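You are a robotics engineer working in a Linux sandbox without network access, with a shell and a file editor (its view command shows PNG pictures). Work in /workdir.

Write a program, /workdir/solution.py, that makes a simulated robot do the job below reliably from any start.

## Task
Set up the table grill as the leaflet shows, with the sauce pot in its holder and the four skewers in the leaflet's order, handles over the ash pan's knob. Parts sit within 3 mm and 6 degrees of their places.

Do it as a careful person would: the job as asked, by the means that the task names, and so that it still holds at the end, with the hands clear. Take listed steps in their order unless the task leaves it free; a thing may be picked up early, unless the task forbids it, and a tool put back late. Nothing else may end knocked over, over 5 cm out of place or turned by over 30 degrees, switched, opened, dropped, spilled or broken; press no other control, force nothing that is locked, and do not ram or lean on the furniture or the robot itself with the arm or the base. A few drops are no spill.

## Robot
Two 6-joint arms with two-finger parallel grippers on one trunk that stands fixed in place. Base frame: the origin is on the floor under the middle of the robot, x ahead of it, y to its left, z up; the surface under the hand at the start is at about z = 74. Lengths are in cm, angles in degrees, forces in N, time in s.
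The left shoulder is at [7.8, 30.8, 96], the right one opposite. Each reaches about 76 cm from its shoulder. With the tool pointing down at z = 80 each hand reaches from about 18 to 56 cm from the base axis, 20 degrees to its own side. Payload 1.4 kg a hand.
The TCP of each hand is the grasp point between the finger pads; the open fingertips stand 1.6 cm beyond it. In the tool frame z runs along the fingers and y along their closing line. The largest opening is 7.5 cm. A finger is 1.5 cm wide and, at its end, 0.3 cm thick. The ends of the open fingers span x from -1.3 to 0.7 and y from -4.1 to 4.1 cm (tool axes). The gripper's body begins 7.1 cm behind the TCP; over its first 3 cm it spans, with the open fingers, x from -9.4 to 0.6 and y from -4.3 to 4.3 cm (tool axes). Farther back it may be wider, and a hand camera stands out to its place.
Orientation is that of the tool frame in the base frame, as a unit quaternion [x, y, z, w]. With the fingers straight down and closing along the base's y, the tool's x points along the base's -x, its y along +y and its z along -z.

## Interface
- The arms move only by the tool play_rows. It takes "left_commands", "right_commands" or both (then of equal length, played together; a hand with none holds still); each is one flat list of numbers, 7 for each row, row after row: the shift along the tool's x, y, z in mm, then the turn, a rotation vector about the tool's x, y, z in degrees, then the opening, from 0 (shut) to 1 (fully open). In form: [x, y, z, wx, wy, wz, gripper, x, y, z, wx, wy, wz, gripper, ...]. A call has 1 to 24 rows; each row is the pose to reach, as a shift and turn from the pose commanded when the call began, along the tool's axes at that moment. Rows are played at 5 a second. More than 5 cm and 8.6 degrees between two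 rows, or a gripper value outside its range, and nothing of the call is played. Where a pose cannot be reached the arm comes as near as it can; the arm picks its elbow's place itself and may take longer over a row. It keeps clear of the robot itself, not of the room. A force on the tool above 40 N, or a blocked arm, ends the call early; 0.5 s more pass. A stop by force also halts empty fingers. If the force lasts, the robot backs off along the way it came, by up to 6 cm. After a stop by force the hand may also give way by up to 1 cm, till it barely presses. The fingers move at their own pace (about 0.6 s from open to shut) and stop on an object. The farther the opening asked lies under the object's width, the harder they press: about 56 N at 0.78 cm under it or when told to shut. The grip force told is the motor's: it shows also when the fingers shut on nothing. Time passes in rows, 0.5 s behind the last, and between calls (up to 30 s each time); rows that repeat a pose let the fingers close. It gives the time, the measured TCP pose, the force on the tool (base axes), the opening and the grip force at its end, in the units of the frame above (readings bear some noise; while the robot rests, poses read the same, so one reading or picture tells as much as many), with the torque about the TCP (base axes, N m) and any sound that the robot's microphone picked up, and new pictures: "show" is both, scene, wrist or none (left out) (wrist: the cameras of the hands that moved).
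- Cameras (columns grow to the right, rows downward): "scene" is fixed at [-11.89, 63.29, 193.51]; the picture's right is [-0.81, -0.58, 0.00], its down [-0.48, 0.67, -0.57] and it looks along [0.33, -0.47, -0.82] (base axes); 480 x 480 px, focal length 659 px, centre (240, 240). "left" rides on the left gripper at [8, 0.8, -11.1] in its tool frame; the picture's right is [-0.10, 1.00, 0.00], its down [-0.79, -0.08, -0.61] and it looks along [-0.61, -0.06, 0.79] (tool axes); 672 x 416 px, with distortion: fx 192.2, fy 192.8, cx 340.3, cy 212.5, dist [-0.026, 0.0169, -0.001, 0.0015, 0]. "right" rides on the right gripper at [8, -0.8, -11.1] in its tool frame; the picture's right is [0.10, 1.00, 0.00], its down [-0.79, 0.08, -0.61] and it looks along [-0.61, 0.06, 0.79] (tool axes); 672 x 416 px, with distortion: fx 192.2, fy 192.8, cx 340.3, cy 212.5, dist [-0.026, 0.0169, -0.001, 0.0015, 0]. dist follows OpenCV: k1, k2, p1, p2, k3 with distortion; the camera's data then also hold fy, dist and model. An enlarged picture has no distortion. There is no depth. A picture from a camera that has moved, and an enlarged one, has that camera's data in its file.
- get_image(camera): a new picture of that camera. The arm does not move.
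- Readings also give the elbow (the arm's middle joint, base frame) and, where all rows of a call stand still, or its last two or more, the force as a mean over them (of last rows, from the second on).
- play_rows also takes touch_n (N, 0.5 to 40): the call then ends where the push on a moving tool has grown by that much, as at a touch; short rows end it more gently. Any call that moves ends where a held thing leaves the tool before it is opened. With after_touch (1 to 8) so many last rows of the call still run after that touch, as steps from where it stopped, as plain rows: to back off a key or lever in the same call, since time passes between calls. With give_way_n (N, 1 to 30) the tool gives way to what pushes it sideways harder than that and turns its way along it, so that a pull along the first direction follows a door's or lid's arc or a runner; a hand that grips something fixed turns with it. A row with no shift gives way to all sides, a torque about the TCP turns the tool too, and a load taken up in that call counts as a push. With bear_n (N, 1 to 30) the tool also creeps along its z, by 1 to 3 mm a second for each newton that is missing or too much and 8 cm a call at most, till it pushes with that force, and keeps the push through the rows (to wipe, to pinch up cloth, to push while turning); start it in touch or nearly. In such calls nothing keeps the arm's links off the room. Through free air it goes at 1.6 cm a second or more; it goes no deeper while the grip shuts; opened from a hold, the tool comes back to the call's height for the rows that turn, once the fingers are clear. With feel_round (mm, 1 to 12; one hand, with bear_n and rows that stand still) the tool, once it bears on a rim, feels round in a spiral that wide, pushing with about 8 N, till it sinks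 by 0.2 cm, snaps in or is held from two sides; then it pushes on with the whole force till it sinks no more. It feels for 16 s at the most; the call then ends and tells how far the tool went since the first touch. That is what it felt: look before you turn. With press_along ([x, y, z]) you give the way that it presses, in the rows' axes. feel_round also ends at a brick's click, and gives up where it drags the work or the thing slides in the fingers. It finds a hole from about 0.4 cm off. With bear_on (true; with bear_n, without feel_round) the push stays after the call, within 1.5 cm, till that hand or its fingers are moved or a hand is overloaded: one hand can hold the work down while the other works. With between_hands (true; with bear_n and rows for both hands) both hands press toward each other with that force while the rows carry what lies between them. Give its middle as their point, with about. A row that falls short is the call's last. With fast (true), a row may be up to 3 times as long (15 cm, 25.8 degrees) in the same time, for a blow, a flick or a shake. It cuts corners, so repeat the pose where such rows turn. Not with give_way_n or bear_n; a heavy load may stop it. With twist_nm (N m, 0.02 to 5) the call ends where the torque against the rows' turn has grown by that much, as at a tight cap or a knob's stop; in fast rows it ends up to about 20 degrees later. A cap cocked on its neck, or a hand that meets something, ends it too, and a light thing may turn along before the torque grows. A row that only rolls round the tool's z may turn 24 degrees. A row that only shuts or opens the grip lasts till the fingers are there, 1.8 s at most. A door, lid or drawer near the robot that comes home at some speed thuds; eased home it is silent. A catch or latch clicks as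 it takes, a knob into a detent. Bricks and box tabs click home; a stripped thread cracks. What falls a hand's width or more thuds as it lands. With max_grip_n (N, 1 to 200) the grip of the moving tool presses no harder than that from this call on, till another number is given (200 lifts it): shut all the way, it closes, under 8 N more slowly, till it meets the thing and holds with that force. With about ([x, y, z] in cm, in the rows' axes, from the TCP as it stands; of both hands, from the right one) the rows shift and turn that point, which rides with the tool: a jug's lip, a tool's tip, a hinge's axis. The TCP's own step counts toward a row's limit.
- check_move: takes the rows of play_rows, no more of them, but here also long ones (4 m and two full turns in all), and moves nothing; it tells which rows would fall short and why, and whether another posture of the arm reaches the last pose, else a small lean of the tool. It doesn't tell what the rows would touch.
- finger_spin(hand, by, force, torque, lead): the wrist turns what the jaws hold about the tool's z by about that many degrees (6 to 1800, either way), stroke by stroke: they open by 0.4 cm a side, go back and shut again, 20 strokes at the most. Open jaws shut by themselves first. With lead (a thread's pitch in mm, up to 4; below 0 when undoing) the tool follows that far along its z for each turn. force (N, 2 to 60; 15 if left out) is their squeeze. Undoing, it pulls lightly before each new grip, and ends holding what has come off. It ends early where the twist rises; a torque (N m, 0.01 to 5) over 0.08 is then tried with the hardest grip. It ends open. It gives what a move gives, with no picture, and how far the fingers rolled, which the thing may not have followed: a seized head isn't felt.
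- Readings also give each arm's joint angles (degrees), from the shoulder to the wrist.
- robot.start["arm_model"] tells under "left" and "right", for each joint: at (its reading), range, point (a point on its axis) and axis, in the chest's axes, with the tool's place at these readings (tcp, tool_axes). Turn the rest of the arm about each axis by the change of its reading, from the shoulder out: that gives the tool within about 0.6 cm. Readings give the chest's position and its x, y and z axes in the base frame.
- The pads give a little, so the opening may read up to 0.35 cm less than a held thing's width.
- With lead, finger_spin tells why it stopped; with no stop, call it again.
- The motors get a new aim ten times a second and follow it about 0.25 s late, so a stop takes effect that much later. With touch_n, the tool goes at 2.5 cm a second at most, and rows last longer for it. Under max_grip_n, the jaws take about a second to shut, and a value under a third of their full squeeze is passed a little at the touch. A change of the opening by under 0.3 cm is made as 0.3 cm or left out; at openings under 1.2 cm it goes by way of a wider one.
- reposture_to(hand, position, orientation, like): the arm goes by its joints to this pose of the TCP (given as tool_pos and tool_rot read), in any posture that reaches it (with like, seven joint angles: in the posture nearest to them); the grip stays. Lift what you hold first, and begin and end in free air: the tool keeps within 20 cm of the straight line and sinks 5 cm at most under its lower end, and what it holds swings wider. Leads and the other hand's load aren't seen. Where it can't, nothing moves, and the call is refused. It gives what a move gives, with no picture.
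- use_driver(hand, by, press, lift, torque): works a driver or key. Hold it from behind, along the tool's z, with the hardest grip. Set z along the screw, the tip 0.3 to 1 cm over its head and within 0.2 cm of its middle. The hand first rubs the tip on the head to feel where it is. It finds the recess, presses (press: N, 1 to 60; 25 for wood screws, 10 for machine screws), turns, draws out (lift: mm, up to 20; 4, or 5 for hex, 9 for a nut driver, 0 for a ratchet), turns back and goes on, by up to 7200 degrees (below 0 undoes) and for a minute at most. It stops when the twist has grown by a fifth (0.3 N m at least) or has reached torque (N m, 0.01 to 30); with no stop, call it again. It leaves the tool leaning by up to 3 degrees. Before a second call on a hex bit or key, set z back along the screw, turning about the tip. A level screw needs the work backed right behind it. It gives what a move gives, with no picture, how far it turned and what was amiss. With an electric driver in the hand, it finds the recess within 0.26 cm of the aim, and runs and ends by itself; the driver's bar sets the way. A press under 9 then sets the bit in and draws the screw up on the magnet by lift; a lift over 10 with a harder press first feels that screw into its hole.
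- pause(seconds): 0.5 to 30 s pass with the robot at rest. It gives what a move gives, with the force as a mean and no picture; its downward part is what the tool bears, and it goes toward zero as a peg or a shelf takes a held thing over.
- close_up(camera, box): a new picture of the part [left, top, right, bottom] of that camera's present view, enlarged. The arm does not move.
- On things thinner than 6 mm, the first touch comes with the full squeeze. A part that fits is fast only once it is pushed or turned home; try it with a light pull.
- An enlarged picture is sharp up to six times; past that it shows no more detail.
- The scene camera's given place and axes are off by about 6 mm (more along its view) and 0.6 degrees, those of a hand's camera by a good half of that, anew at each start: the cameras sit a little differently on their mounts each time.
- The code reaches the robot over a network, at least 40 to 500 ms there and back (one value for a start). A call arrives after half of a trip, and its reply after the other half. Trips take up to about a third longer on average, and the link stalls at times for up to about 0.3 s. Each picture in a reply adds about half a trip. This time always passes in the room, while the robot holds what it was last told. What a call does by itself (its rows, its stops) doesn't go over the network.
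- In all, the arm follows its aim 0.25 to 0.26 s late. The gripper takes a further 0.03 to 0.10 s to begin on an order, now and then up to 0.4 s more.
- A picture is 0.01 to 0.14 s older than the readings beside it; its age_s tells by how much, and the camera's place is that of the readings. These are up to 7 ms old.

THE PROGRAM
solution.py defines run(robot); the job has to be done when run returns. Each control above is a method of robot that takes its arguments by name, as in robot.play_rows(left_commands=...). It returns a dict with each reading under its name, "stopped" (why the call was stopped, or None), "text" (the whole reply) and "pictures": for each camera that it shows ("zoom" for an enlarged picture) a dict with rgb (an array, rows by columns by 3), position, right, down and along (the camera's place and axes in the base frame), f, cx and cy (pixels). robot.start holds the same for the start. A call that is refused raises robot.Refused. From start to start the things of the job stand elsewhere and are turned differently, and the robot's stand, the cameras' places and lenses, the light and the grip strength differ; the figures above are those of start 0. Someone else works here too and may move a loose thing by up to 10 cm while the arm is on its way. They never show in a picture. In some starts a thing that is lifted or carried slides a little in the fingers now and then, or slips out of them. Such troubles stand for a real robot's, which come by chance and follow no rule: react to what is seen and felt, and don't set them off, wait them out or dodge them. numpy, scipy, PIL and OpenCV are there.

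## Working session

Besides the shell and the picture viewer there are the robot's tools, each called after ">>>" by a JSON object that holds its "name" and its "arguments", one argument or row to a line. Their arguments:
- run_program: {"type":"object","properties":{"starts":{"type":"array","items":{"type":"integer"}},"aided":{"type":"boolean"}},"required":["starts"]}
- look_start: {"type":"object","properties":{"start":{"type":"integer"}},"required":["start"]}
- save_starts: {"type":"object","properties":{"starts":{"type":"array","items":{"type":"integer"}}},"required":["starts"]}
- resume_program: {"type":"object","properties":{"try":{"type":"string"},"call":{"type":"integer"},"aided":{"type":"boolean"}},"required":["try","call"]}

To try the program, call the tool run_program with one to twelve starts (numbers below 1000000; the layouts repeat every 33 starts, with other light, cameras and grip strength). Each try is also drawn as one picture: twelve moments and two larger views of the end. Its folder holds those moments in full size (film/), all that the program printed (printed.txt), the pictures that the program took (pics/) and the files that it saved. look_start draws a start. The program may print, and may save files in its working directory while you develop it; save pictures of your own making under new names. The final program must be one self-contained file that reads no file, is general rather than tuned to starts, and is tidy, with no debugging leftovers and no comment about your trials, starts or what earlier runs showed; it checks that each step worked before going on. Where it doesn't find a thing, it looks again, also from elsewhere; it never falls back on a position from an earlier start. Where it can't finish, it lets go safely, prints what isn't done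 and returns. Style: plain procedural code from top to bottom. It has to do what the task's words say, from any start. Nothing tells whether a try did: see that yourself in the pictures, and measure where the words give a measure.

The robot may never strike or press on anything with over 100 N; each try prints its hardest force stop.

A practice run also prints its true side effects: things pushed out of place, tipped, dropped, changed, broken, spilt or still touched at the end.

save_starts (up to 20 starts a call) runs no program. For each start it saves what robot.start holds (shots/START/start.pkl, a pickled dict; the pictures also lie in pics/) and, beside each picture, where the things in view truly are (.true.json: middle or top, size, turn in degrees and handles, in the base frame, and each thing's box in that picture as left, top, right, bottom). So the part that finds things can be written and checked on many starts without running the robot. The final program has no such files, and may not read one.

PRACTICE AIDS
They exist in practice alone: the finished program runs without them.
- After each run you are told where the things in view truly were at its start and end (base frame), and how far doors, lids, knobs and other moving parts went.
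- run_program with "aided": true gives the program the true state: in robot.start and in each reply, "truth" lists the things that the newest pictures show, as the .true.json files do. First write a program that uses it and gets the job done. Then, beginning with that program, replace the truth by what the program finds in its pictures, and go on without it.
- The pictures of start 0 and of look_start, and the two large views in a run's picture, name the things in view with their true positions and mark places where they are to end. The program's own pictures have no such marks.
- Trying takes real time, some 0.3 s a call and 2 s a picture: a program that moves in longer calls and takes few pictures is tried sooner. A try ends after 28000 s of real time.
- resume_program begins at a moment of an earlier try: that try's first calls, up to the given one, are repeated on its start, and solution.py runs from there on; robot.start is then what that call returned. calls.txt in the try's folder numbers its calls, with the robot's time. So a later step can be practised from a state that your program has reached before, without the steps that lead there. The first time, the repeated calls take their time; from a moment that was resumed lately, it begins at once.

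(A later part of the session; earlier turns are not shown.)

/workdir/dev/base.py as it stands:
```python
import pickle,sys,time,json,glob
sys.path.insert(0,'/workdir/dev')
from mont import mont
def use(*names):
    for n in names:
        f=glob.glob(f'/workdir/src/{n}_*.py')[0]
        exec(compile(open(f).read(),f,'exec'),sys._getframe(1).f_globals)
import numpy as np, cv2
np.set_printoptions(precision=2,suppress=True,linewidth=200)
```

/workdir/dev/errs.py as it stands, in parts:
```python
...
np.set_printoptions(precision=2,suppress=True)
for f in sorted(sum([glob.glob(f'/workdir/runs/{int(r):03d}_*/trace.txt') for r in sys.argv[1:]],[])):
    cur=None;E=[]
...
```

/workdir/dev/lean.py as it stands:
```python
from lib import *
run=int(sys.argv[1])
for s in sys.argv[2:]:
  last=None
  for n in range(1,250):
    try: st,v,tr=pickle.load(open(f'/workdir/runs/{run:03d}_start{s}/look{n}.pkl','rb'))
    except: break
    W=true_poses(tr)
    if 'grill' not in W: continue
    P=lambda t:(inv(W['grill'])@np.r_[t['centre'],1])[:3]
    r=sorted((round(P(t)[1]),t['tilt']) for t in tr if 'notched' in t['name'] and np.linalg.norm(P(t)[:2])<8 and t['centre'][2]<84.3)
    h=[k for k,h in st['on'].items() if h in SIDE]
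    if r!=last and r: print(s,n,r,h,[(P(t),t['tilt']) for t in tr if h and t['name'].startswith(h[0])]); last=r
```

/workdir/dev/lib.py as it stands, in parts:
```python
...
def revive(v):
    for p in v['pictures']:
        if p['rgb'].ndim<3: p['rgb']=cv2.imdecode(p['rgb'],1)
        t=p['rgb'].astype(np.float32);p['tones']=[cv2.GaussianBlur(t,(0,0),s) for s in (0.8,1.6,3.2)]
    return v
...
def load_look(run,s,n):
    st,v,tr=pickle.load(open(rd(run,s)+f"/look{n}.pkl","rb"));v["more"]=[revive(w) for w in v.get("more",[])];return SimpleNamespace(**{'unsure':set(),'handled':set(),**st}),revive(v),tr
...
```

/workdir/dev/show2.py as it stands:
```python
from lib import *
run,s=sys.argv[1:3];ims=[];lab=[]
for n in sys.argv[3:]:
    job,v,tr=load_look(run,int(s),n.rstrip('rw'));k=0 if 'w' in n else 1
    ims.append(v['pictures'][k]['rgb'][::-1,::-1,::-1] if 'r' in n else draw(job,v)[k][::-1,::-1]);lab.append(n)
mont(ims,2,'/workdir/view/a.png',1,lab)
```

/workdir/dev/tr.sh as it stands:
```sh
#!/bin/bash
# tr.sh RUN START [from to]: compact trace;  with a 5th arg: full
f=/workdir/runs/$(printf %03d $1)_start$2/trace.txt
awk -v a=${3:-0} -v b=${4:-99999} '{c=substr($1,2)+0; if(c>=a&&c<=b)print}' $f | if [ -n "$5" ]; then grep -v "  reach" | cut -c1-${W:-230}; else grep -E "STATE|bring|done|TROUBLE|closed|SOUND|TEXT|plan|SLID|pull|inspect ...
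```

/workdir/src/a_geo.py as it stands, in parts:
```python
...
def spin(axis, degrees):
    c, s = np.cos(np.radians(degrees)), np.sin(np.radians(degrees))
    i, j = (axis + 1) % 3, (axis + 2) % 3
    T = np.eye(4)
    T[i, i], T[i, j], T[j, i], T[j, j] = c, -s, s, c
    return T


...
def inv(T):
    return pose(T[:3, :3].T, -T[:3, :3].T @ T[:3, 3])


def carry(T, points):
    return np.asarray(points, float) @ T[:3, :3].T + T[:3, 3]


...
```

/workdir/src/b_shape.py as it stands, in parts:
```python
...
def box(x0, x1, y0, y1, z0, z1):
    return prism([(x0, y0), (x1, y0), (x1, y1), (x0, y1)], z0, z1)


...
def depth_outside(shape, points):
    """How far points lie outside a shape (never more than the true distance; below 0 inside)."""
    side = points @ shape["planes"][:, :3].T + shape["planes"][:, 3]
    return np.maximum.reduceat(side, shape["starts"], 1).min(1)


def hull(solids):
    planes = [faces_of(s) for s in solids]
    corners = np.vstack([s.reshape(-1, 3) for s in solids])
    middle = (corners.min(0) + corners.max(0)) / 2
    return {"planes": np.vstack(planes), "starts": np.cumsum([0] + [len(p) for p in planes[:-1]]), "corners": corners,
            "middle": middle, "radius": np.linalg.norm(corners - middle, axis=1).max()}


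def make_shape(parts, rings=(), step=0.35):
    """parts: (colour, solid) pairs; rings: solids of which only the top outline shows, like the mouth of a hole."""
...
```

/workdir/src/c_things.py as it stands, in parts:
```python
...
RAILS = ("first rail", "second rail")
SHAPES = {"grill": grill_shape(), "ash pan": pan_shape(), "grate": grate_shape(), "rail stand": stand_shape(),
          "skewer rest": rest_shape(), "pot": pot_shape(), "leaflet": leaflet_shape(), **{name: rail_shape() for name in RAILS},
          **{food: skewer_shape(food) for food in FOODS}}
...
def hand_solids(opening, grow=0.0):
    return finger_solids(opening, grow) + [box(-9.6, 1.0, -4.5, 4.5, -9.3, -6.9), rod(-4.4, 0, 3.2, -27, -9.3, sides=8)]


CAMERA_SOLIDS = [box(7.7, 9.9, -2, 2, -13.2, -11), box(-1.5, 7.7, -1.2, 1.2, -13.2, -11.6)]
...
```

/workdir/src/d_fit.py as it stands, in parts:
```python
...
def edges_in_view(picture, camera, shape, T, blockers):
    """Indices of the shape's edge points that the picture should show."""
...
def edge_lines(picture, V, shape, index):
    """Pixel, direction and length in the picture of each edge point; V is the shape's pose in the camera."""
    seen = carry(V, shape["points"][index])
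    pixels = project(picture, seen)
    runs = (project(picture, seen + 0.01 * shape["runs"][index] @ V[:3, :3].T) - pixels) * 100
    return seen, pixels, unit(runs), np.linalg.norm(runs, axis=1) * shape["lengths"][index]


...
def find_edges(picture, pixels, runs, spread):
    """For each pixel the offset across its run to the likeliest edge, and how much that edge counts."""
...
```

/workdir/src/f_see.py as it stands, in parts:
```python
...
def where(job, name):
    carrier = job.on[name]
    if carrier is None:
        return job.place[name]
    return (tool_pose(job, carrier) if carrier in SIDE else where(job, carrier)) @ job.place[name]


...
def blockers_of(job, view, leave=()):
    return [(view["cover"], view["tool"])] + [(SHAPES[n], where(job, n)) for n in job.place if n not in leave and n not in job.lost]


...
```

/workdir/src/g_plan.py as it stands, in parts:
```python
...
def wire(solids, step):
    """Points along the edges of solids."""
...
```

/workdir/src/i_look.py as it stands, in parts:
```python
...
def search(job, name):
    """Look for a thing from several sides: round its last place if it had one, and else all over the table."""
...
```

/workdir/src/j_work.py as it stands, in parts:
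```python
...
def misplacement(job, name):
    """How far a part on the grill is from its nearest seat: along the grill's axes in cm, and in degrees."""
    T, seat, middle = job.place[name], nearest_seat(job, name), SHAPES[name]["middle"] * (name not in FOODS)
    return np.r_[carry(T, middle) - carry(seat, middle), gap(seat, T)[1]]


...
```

View /workdir/view/a.png

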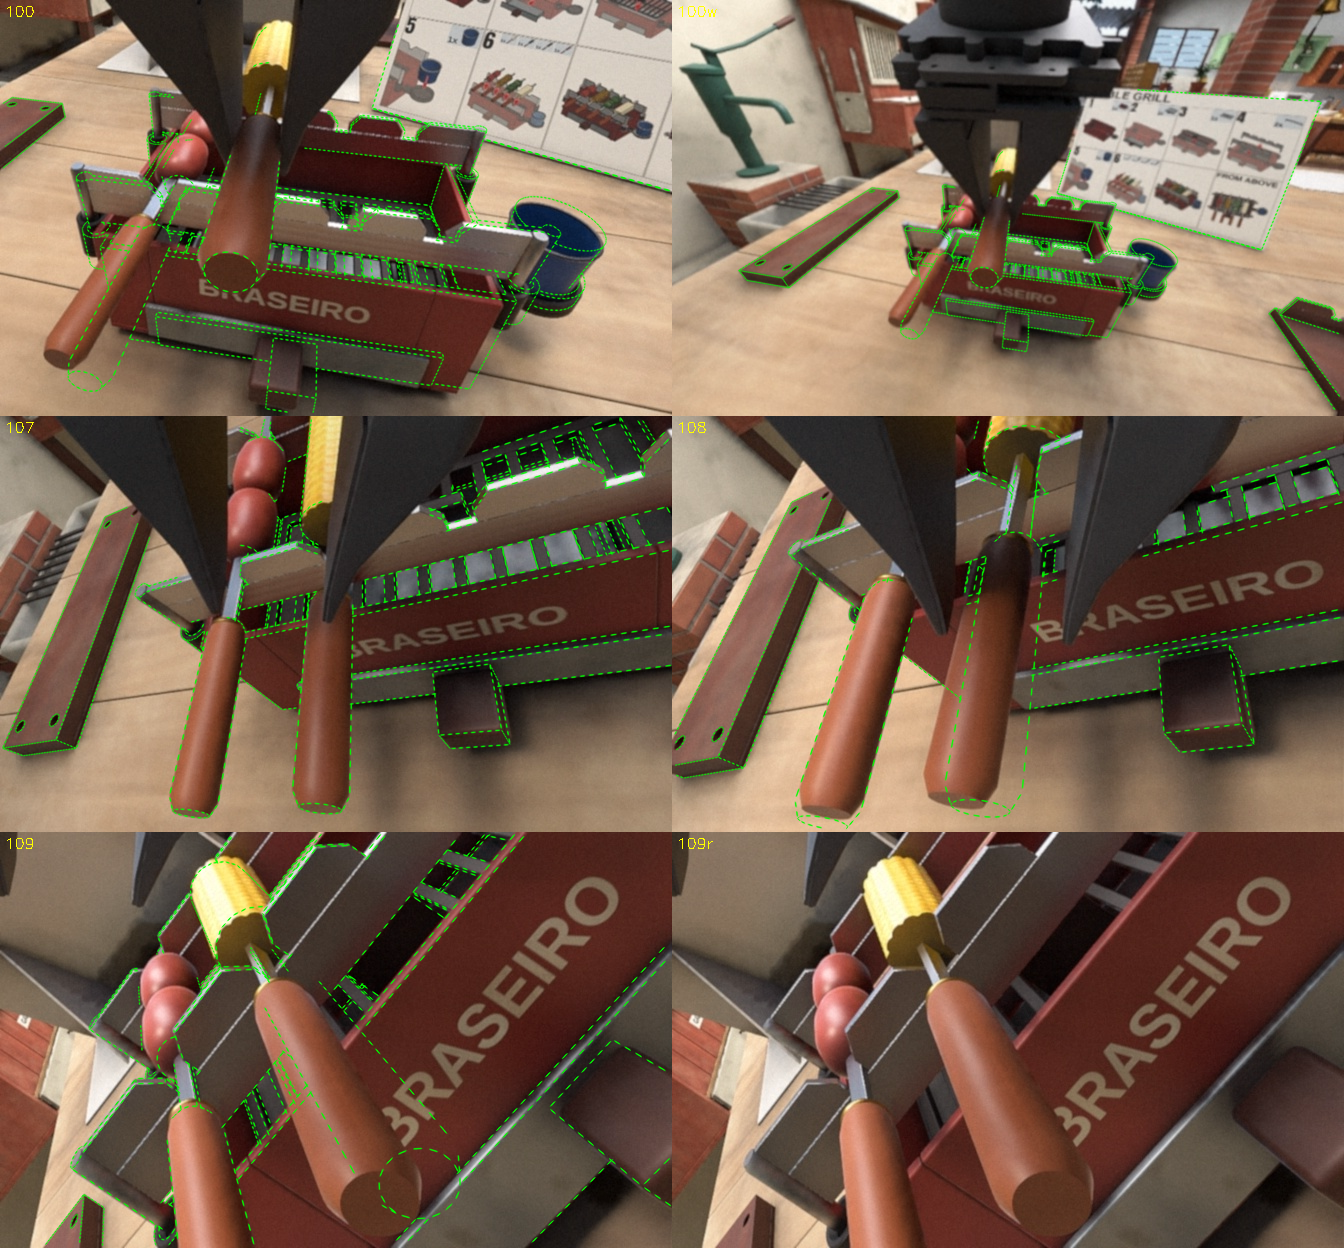

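```bash
cd /workdir/dev; cat > /tmp/a.py <<'E'
from lib import *
import re
np.set_printoptions(precision=2,suppress=True,linewidth=200)
def blade(t): return make_shape([("mirror",box(-0.35,0.35,a,b,-t,t)) for a,b in((-7.4,-4.0),(4.0,7.6))],step=0.15)
BL={t:blade(t) for t in (0.07,0.15)}
def score(job,views,name,shape,roll):
    best=0
    T=where(job,name)@spin(1,roll)
    tot=0;L=0
    for view in views:
        for p in view['pictures'][1:] if len(view['pictures'])>1 else view['pictures']:
            cam=view['tool']@p['mount']
            bl=blockers_of(job,view,[name])+[(hull([s for c,s in SHAPES[name]['parts'] if c!='mirror']),where(job,name))]
            idx=edges_in_view(p,cam,shape,T,bl)
            idx=idx[np.abs(shape['runs'][idx][:,1])>0.9]
            if len(idx)<5: continue
            seen,pix,runs,ln=edge_lines(p,inv(cam)@T,shape,idx)
            off,w=find_edges(p,pix,runs,1.2)
            tot+=w@ln;L+=ln.sum()
    return tot/max(L,1),L
rows=[]
for d in sorted(glob.glob('/workdir/runs/028_*')):
    s=int(d.split('start')[1]);txt=open(d+'/trace.txt').read().split('\n')
    for i,l in enumerate(txt):
        m=re.search(r'done (maize|sausage) \[',l)
        if not m: continue
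        n=int(re.search(r'look (\d+)',[x for x in txt[:i] if '] look ' in x][-1]).group(1));name=m.group(1)
        job,v,tr=load_look(28,s,n)
        tl=[t['tilt'] for t in tr if t['name'].startswith(name)]
        views=[v]+v['more']
        print(s,n,name,tl,'z %.2f'%misplacement(job,name)[2],[np.array([score(job,views,name,BL[t],r)[0] for r in (0,90)]) for t in BL],int(score(job,views,name,BL[0.15],0)[1]))
E
./py /tmp/a.py
```

```text
1 77 sausage [0] z 0.02 [array([0.74, 0.44]), array([0.73, 0.31])] 642
1 85 maize [0] z 0.05 [array([0.74, 0.38]), array([0.7 , 0.34])] 579
16 70 sausage [90] z 0.23 [array([0.32, 0.58]), array([0.3 , 0.73])] 617
16 79 maize [0] z 0.04 [array([0.74, 0.2 ]), array([0.67, 0.2 ])] 526
16 101 sausage [90] z 0.19 [array([0.29, 0.54]), array([0.35, 0.69])] 594
22 85 sausage [0] z 0.03 [array([0.74, 0.16]), array([0.64, 0.17])] 451
22 93 maize [0] z 0.04 [array([0.79, 0.14]), array([0.71, 0.15])] 427
27 86 sausage [0] z 0.03 [array([0.69, 0.25]), array([0.67, 0.24])] 504
27 92 sausage [0] z 0.02 [array([0.69, 0.24]), array([0.68, 0.23])] 519
27 103 maize [0] z 0.04 [array([0.68, 0.17]), array([0.64, 0.18])] 449
28 81 sausage [180] z 0.02 [array([0.74, 0.38]), array([0.67, 0.39])] 541
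28 87 sausage [180] z 0.06 [array([0.7 , 0.15]), array([0.64, 0.16])] 488
28 105 maize [90] z 0.24 [array([0.26, 0.53]), array([0.26, 0.65])] 444
3 73 sausage [0] z 0.04 [array([0.76, 0.03]), array([0.74, 0.19])] 332
3 81 maize [0] z 0.07 [array([0.72, 0.04]), array([0.68, 0.23])] 299
4 93 sausage [0] z 0.03 [array([0.71, 0.19]), array([0.73, 0.19])] 544
4 101 maize [0] z 0.03 [array([0.7 , 0.15]), array([0.68, 0.15])] 524
5 68 sausage [0] z 0.00 [array([0.67, 0.25]), array([0.65, 0.24])] 624
5 76 maize [0] z 0.03 [array([0.66, 0.19]), array([0.59, 0.19])] 570
7 79 sausage [0] z 0.06 [array([0.66, 0.32]), array([0.71, 0.29])] 630
7 88 maize [0] z 0.08 [array([0.68, 0.27]), array([0.65, 0.25])] 574
9 73 sausage [0] z 0.02 [array([0.79, 0.27]), array([0.76, 0.27])] 637
9 81 maize [0] z 0.03 [array([0.77, 0.23]), array([0.7 , 0.22])] 555
```

```bash
cd /workdir/runs; grep -h inspected 028_*/trace.txt 027_*/trace.txt | grep sausa | sed 's/.*sausa/sausa/' | cut -c1-200; cd ../dev; ./py lean.py 28 16 22 27 28 1 3 4 5 7 9
```

```text
sausa [-0.01 -0.04  0.05  0.11] maize [-0.03  0.01  0.08  0.91] peppe [ 0.1   0.01 -0.01  0.98] chees [-0.01  0.01  0.02  0.15]
sausa [ 0.12 -0.06  0.36  1.82] maize [0.01 0.02 0.03 0.31] peppe [ 0.04 -0.14 -0.04  0.79] chees [ 0.13 -0.06 -0.03  1.67]
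sausa [ 0.03 -0.03  0.22  0.65] maize [0.01 0.03 0.03 0.38] peppe [ 0.04 -0.13 -0.04  1.04] chees [ 0.13 -0.05 -0.04  1.89]
sausa [-0.05  0.07  0.01  0.49] maize [ 0.05 -0.05  0.03  0.48] peppe [ 0.12  0.03 -0.04  0.86] chees [0.06 0.02 0.   1.2 ]
sausa [ 0.09 -0.02  0.01  1.25] maize [ 0.16 -0.17  0.02  1.5 ] peppe [ 0.1   0.05 -0.06  0.99] chees [ 0.08  0.03 -0.    1.41]
sausa [ 0.01  0.   -0.06  0.78] maize [0.05 0.08 0.05 0.13] peppe [ 0.1  -0.07 -0.01  0.46] chees [-0.03 -0.06  0.03  1.21]
sausa [0.1  0.04 0.01 0.19] maize [0.04 0.04 0.01 0.63] peppe [ 0.02  0.04 -0.07  0.74] chees [ 0.16  0.02 -0.03  1.37]
sausa [ 0.07 -0.02 -0.01  0.54] maize [-0.   -0.02  0.03  0.48] peppe [ 0.09 -0.03 -0.04  0.77] chees [ 0.04 -0.06  0.02  2.22]
sausa [-0.   -0.03  0.05  0.63] maize [-0.11 -0.02  0.08  0.5 ] peppe [-0.06  0.11 -0.03  1.12] chees [ 0.08 -0.01  0.01  0.95]
sausa [0.01 0.06 0.01 0.58] maize [ 0.02 -0.    0.02  0.09] peppe [ 0.07  0.03 -0.04  1.08] chees [ 0.04  0.07 -0.01  1.36]
sausa [0.07 0.01 0.04 0.36] maize [ 0.05 -0.02  0.05  0.49] peppe [ 0.04 -0.   -0.02  0.59] chees [ 0.08 -0.01 -0.01  1.52]
sausa [0.02 0.03 0.03 0.45] maize [-0.01  0.11  0.06  0.44] peppe [ 0.13 -0.05 -0.02  0.53] chees [0.08 0.01 0.04 1.67]
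sausa [0.03 0.08 0.07 0.41] maize [ 0.07 -0.08  0.09  0.44] peppe [-0.02 -0.05  0.03  0.3 ] chees [0.07 0.01 0.05 2.22]
sausa [0.09 0.12 0.04 0.13] maize [-0.01  0.15  0.05  0.22] peppe [-0.    0.03  0.01  0.43] chees [ 0.12 -0.06  0.03  1.84]
sausa [ 0.03 -0.08  0.03  0.57] maize [-0.04  0.07  0.05  0.3 ] peppe [-0.07 -0.04 -0.03  0.48] chees [ 0.04 -0.11  0.    1.97]
sausa [-0.04  0.11  0.04  0.32] maize [-0.09  0.25  0.08  0.43] peppe [0.08 0.2  0.04 0.23] chees [-0.03 -0.01  0.06  0.27]
sausa [-0.05  0.14  0.02  0.41] maize [-0.09  0.05  0.05  0.4 ] peppe [0.09 0.22 0.04 0.84] chees [-0.01  0.01  0.04  0.48]
sausa [0.02 0.1  0.13 0.4 ] maize [ 0.08 -0.03  0.03  0.94] peppe [ 0.08 -0.16 -0.02  0.51] chees [0.05 0.05 0.02 0.31]
16 44 [(-5, 0)] [] []
16 54 [(-5, 0), (5, 0)] [] []
22 49 [(-5, 0)] [] []
22 57 [(-5, 0), (5, 0)] [] []
22 60 [(-5, 8), (5, 0)] [] []
22 65 [(-5, 0), (5, 0)] ['first rail'] []
27 59 [(-5, 0)] [] []
27 67 [(-5, 0), (5, 0)] [] []
27 85 [(-5, 2), (5, 0)] ['sausage'] [(array([-7.  , -3.73, 11.9 ]), 1)]
27 90 [(-5, 0), (5, 0)] ['sausage'] [(array([-6.92, -3.42, 12.5 ]), 1)]
27 126 [(-5, 0), (5, 2)] ['cheese'] [(array([ 7.5 , -3.61, 12.5 ]), 1)]
27 127 [(-5, 0), (5, 0)] ['cheese'] [(array([ 7.42, -3.55, 12.4 ]), 1)]
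28 53 [(-5, 1)] ['first rail'] []
28 54 [(-5, 0)] [] []
28 62 [(-5, 0), (5, 0)] ['second rail'] []
28 85 [(-5, 4), (5, 0)] ['sausage'] [(array([-7.21, -3.62, 12.4 ]), 179)]
28 108 [(-5, 0), (5, 0)] [] []
1 46 [(-5, 0)] ['first rail'] []
1 47 [(-5, 4)] [] []
1 51 [(-5, 0)] ['first rail'] []
1 60 [(-5, 0), (5, 0)] [] []
1 92 [(-5, 0), (5, 1)] ['pepper'] [(array([ 2.26, -3.42, 12.6 ]), 0)]
3 47 [(-5, 0)] ['first rail'] []
3 55 [(-5, 0), (5, 0)] ['second rail'] []
4 66 [(-5, 0)] ['first rail'] []
4 76 [(-5, 0), (5, 0)] [] []
5 44 [(-5, 0)] [] []
5 52 [(-5, 0), (5, 0)] [] []
7 54 [(-5, 0)] [] []
7 62 [(-5, 0), (5, 0)] [] []
9 46 [(-5, 0)] ['first rail'] []
9 56 [(-5, 0), (5, 0)] [] []
```

```bash
cd /workdir/dev; for s in 22 27 7 9; do echo == $s; grep -B7 TROUBLE ../runs/028_start$s/trace.txt | grep -v "  reach" | cut -c1-200; done
```

```text
== 22
[353 809 816]   register 0 0.73 [ 0.37  0.38 -0.21  1.    0.54 -0.33]
[353 809 816] look 58 r corr 0.16 1.2 *pot 0.05/1093 
[353 809 816]   locate pot share 0.00 colour 0.00 length 0 [ 52.77 -37.1   78.93] -53
[353 809 816]   locate pot share 0.00 colour 0.00 length 0 [ 52.77 -37.1   78.93] -23
[353 809 817]   locate pot share 0.93 colour 0.63 length 504 [ 43.37 -42.07  74.  ] -15
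[353 809 817]   locate pot share 0.93 colour 0.63 length 503 [ 43.38 -42.08  74.  ] 8
[353 809 817]   locate pot share 0.70 colour 0.07 length 116 [ 30.35 -28.83  74.  ] -13
[353 809 817] TROUBLE the pot is not seen where it was
--
[364 841 837]   RIVAL first rail [ 0.41  0.57  0.36  0.66 -0.04  0.71] [ 0.1   0.15 -0.05  8.08  0.04  0.29]
[364 841 837] look 60 r corr 0.09 0.1 *pot 0.79/1322 
[364 841 837] home pot None 3.60 [0.11 0.04]
[367 847 844] look 61 r corr 0.08 0.2 *pot 0.82/1478 
[367 847 844] home pot None 0 [0.36 1.77]
[367 847 844] TROUBLE the fingers do not get round the pot
--
[450 1016 1008] look 76 r corr 0.06 0.2 *sausa 0.73/1440 
[450 1016 1008] home sausage None 3.60 [0.26 0.26]
[453 1021 1014] look 77 r corr 0.07 0.2 *sausa 0.70/1279 
[453 1021 1014] home sausage None 0 [0.92 0.84]
[453 1021 1014] TROUBLE the fingers do not get round the sausage
== 27
[127 324 390] drag 1 [-1.47 -0.45  0.04 -0.08 -0.    2.35] lag [ 2.44 -0.57  0.02  0.54  4.06 -5.08] -1.51 [-5.5, 6.8, 0.3]
[131 328 396] look 19 rl corr 0.29 0.8 *grill 0.57/10215 
[131 328 396] drag 2 [-1.42 -0.8  -0.21 -0.71 -0.2   2.12] lag [ 3.47 -1.12 -0.03  1.38  6.47 -7.03] -2.94 [-6.5, 8.6, -0.6]
[132 332 401] drag 3 [-1.27 -0.95 -0.36 -1.65 -0.02  1.34] lag [ 4.41 -2.13 -0.1   2.67  9.38 -8.25] -4.07 [-8.8, 6.9, -1.4]
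[133 336 405] drag 4 [-0.44 -0.86 -0.48 -3.08 -0.01  0.19] lag [ 4.67 -2.85 -0.2   4.29 10.67 -8.41] -4.29 [-5.7, 6.1, -0.5]
[137 342 413] look 20 rl corr 0.16 0.5 *grill 0.59/10188 peppe 0.50/526 
[144 353 422] look 21 rl corr 0.19 0.5 *grill 0.77/10038 peppe 0.48/466 
[144 353 422] TROUBLE the grill does not move
== 7
[150 358 416] look 22 l corr 1.09 0.5 grill 0.47/311 *ash p 0.68/6483 
[153 364 421]   register 3 0.48 [-0.05  0.26  0.13 -0.01 -0.01  0.16]
[153 364 422] look 23 l corr 0.17 0.2 *ash p 0.03/6896 
[153 364 422]   locate ash pan share 0.83 colour 0.70 length 4609 [33.58 14.51 74.  ] -91
[153 364 422]   locate ash pan share 0.62 colour 0.65 length 5034 [45.39 14.55 74.  ] 91
[153 364 422]   locate ash pan share 0.63 colour 0.53 length 4377 [37.81 10.16 74.  ] -1
[153 364 422] TROUBLE the ash pan is not seen where it was
--
[518 1083 1116] look 90 r corr 0.03 0.2 *peppe 0.64/2104 
[518 1083 1116] home pepper None 3.60 [0.06 0.04]
[521 1088 1121] look 91 r corr 0.10 0.3 *peppe 0.67/1715 
[521 1088 1121] home pepper None 0 [0.18 0.11]
[522 1090 1122] closed pepper 1.48 [-0.15 -0.09 -0.08  0.18 -0.48  0.09]
[523 1090 1125] TEXT ['stopped in row 13 (right hand): the held thing left the tool; the commanded pose is now the measured one']
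[523 1093 1125] TROUBLE the right arm was stopped: stopped in row 13 (right hand): the held thing left the tool; the commanded pose is now the measured one
== 9
[184 472 489]   register 3 0.57 [-0.08  0.11  0.1  -0.02 -0.34  0.16]
[184 472 490] look 28 l corr 0.24 0.6 *grate 0.41/17130 
[184 472 491]   locate grate share 0.92 colour 0.64 length 13625 [62.99 10.67 74.  ] 4
[184 472 491]   locate grate share 0.80 colour 0.68 length 11725 [64.64 11.2  74.  ] -178
[184 472 491]   locate grate share 0.72 colour 0.52 length 8832 [68.4  10.99 74.  ] 3
[184 472 491] TROUBLE the grate is not seen where it was
```

```bash
cd /workdir/dev; W=200 ./tr.sh 28 22 353 375 f; awk '/look 75 /,/look 78 /' ../runs/028_start22/trace.txt | cut -c1-200; cat > /tmp/a.py <<'E'
from lib import *
np.set_printoptions(precision=2,suppress=True,linewidth=200)
for n in (59,60,61,76,77):
    job,v,tr=load_look(28,22,n)
    G=where(job,'grill');T=v['tool']
    print(n,'tool',T[:3,3],'z',T[:3,2],'x',T[:3,0],'in grill',(inv(G)@T)[:3,3],'cam',carry(inv(G)@T,(8.8,0,-12)), 'q',v['joints'],job.grasp['right']['number'])
    for nm in RAILS+('grill','pot','skewer rest','maize','cheese','pepper'):
        P=wire(hand_solids(3.1)+CAMERA_SOLIDS,0.5);d=depth_outside(SHAPES[nm],carry(inv(where(job,nm))@T,P))
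        if d.min()<5: print('   ',nm,d.min().round(2),P[d.argmin()])
E
./py /tmp/a.py; ./py show2.py 28 22 60w 61w 76w 77w
```

```text
[353 809 816]   register 0 0.73 [ 0.37  0.38 -0.21  1.    0.54 -0.33]
[353 809 816] look 58 r corr 0.16 1.2 *pot 0.05/1093 
[353 809 816]   locate pot share 0.00 colour 0.00 length 0 [ 52.77 -37.1   78.93] -53
[353 809 816]   locate pot share 0.00 colour 0.00 length 0 [ 52.77 -37.1   78.93] -23
[353 809 817]   locate pot share 0.93 colour 0.63 length 504 [ 43.37 -42.07  74.  ] -15
[353 809 817]   locate pot share 0.93 colour 0.63 length 503 [ 43.38 -42.08  74.  ] 8
[353 809 817]   locate pot share 0.70 colour 0.07 length 116 [ 30.35 -28.83  74.  ] -13
[353 809 817] TROUBLE the pot is not seen where it was
[355 817 820] STATE pot
[355 817 821] bring pot 1.50 right 0 True
[360 832 830]   register 0 0.80 [ 0.03  0.09 -0.25  0.74 -0.66  0.38]
[360 832 830] look 59 r corr 0.28 1.0 *pot 0.83/1134 
[364 841 837]   RIVAL first rail [ 0.41  0.57  0.36  0.66 -0.04  0.71] [ 0.1   0.15 -0.05  8.08  0.04  0.29]
[364 841 837] look 60 r corr 0.09 0.1 *pot 0.79/1322 
[364 841 837] home pot None 3.60 [0.11 0.04]
[367 847 844] look 61 r corr 0.08 0.2 *pot 0.82/1478 
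[367 847 844] home pot None 0 [0.36 1.77]
[367 847 844] TROUBLE the fingers do not get round the pot
[369 855 852] STATE first rail
[446 1006 1000] look 75 r corr 0.30 0.4 *sausa 0.73/1423 
[447 1012 1004]   reach [0.49 0.55] [ 0.37 -0.31  0.51]
[448 1016 1006]   reach [0.22 0.21] [-0.15  0.15 -0.2 ]
[450 1016 1008] look 76 r corr 0.06 0.2 *sausa 0.73/1440 
[450 1016 1008] home sausage None 3.60 [0.26 0.26]
[451 1021 1012]   reach [0.97 0.81] [-0.76  0.57 -0.73]
[453 1021 1014] look 77 r corr 0.07 0.2 *sausa 0.70/1279 
[453 1021 1014] home sausage None 0 [0.92 0.84]
[453 1021 1014] TROUBLE the fingers do not get round the sausage
[454 1027 1018] STATE sausage
[454 1027 1018] bring sausage 0.34 right 23 True
[458 1034 1025]   register 0 0.82 [ 0.2  -0.11 -0.08  0.21 -0.06  0.06]
[458 1034 1026] look 78 r corr 0.19 0.2 *sausa 0.80/1359 
59 tool [ 43.53 -42.06  84.64] z [ 0.01 -0.02 -1.  ] x [-0.97  0.25 -0.01] in grill [ 14.39 -10.25  10.69] cam [  7.15 -15.57  22.56] q [-17.1  37.   85.8  53.3  92.8  -2.7] 0
    first rail 2.27 [-1.36  2.48 -4.  ]
    grill 2.27 [0.1  1.95 0.6 ]
    pot 4.7 [0.52 1.8  1.55]
    skewer rest 4.58 [ 0.52 -1.55  1.55]
60 tool [ 43.41 -42.23  81.04] z [-0.  0. -1.] x [-0.97  0.25  0.  ] in grill [ 14.46 -10.43   7.09] cam [  7.47 -15.83  19.07] q [-17.7  40.8  88.4  47.7  91.7  -3.3] 0
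    first rail 1.46 [-1.89  4.5  -6.9 ]
    grill 1.89 [ 0.02  2.79 -4.  ]
    pot 1.14 [-0.65 -1.75  1.55]
    skewer rest 2.75 [-2.1  -1.75 -0.2 ]
61 tool [ 43.69 -42.49  79.12] z [ 0.01  0.01 -1.  ] x [-0.97  0.26 -0.01] in grill [ 14.83 -10.41   5.18] cam [  7.84 -15.94  17.09] q [-18.1  43.2  89.1  44.2  91.1  -3.7] 0
    first rail 1.55 [-1.41  4.5  -6.9 ]
    grill 1.71 [ 0.62  3.35 -5.5 ]
    pot -0.77 [0.52 1.55 1.55]
    skewer rest 2.26 [-2.88 -1.75 -1.38]
76 tool [ 40.15 -61.04  81.17] z [-0.01  0.01 -1.  ] x [-1.   -0.01  0.01] in grill [ 27.32 -24.36   7.23] cam [ 22.12 -31.4   19.26] q [-39.4  53.7  64.2  59.2  92.  -40.3] 20
    skewer rest 2.63 [-1.83 -1.75  0.2 ]
    maize 4.54 [0.13 1.78 1.55]
    cheese 1.84 [0.13 1.78 1.55]
    pepper 2.12 [ 0.13 -1.78  1.55]
77 tool [ 39.65 -60.59  77.08] z [-0.03  0.02 -1.  ] x [-1.   -0.01  0.02] in grill [ 26.65 -24.49   3.14] cam [ 21.69 -31.43  15.33] q [-39.4  56.7  68.4  53.1  92.1 -40.2] 20
    skewer rest 1.25 [-3.82 -1.75 -2.88]
    maize 3.88 [ 0.57  2.08 -0.2 ]
    cheese 1.08 [-1.25  1.92 -1.  ]
    pepper 1.85 [-0.31 -2.04 -1.  ]
```

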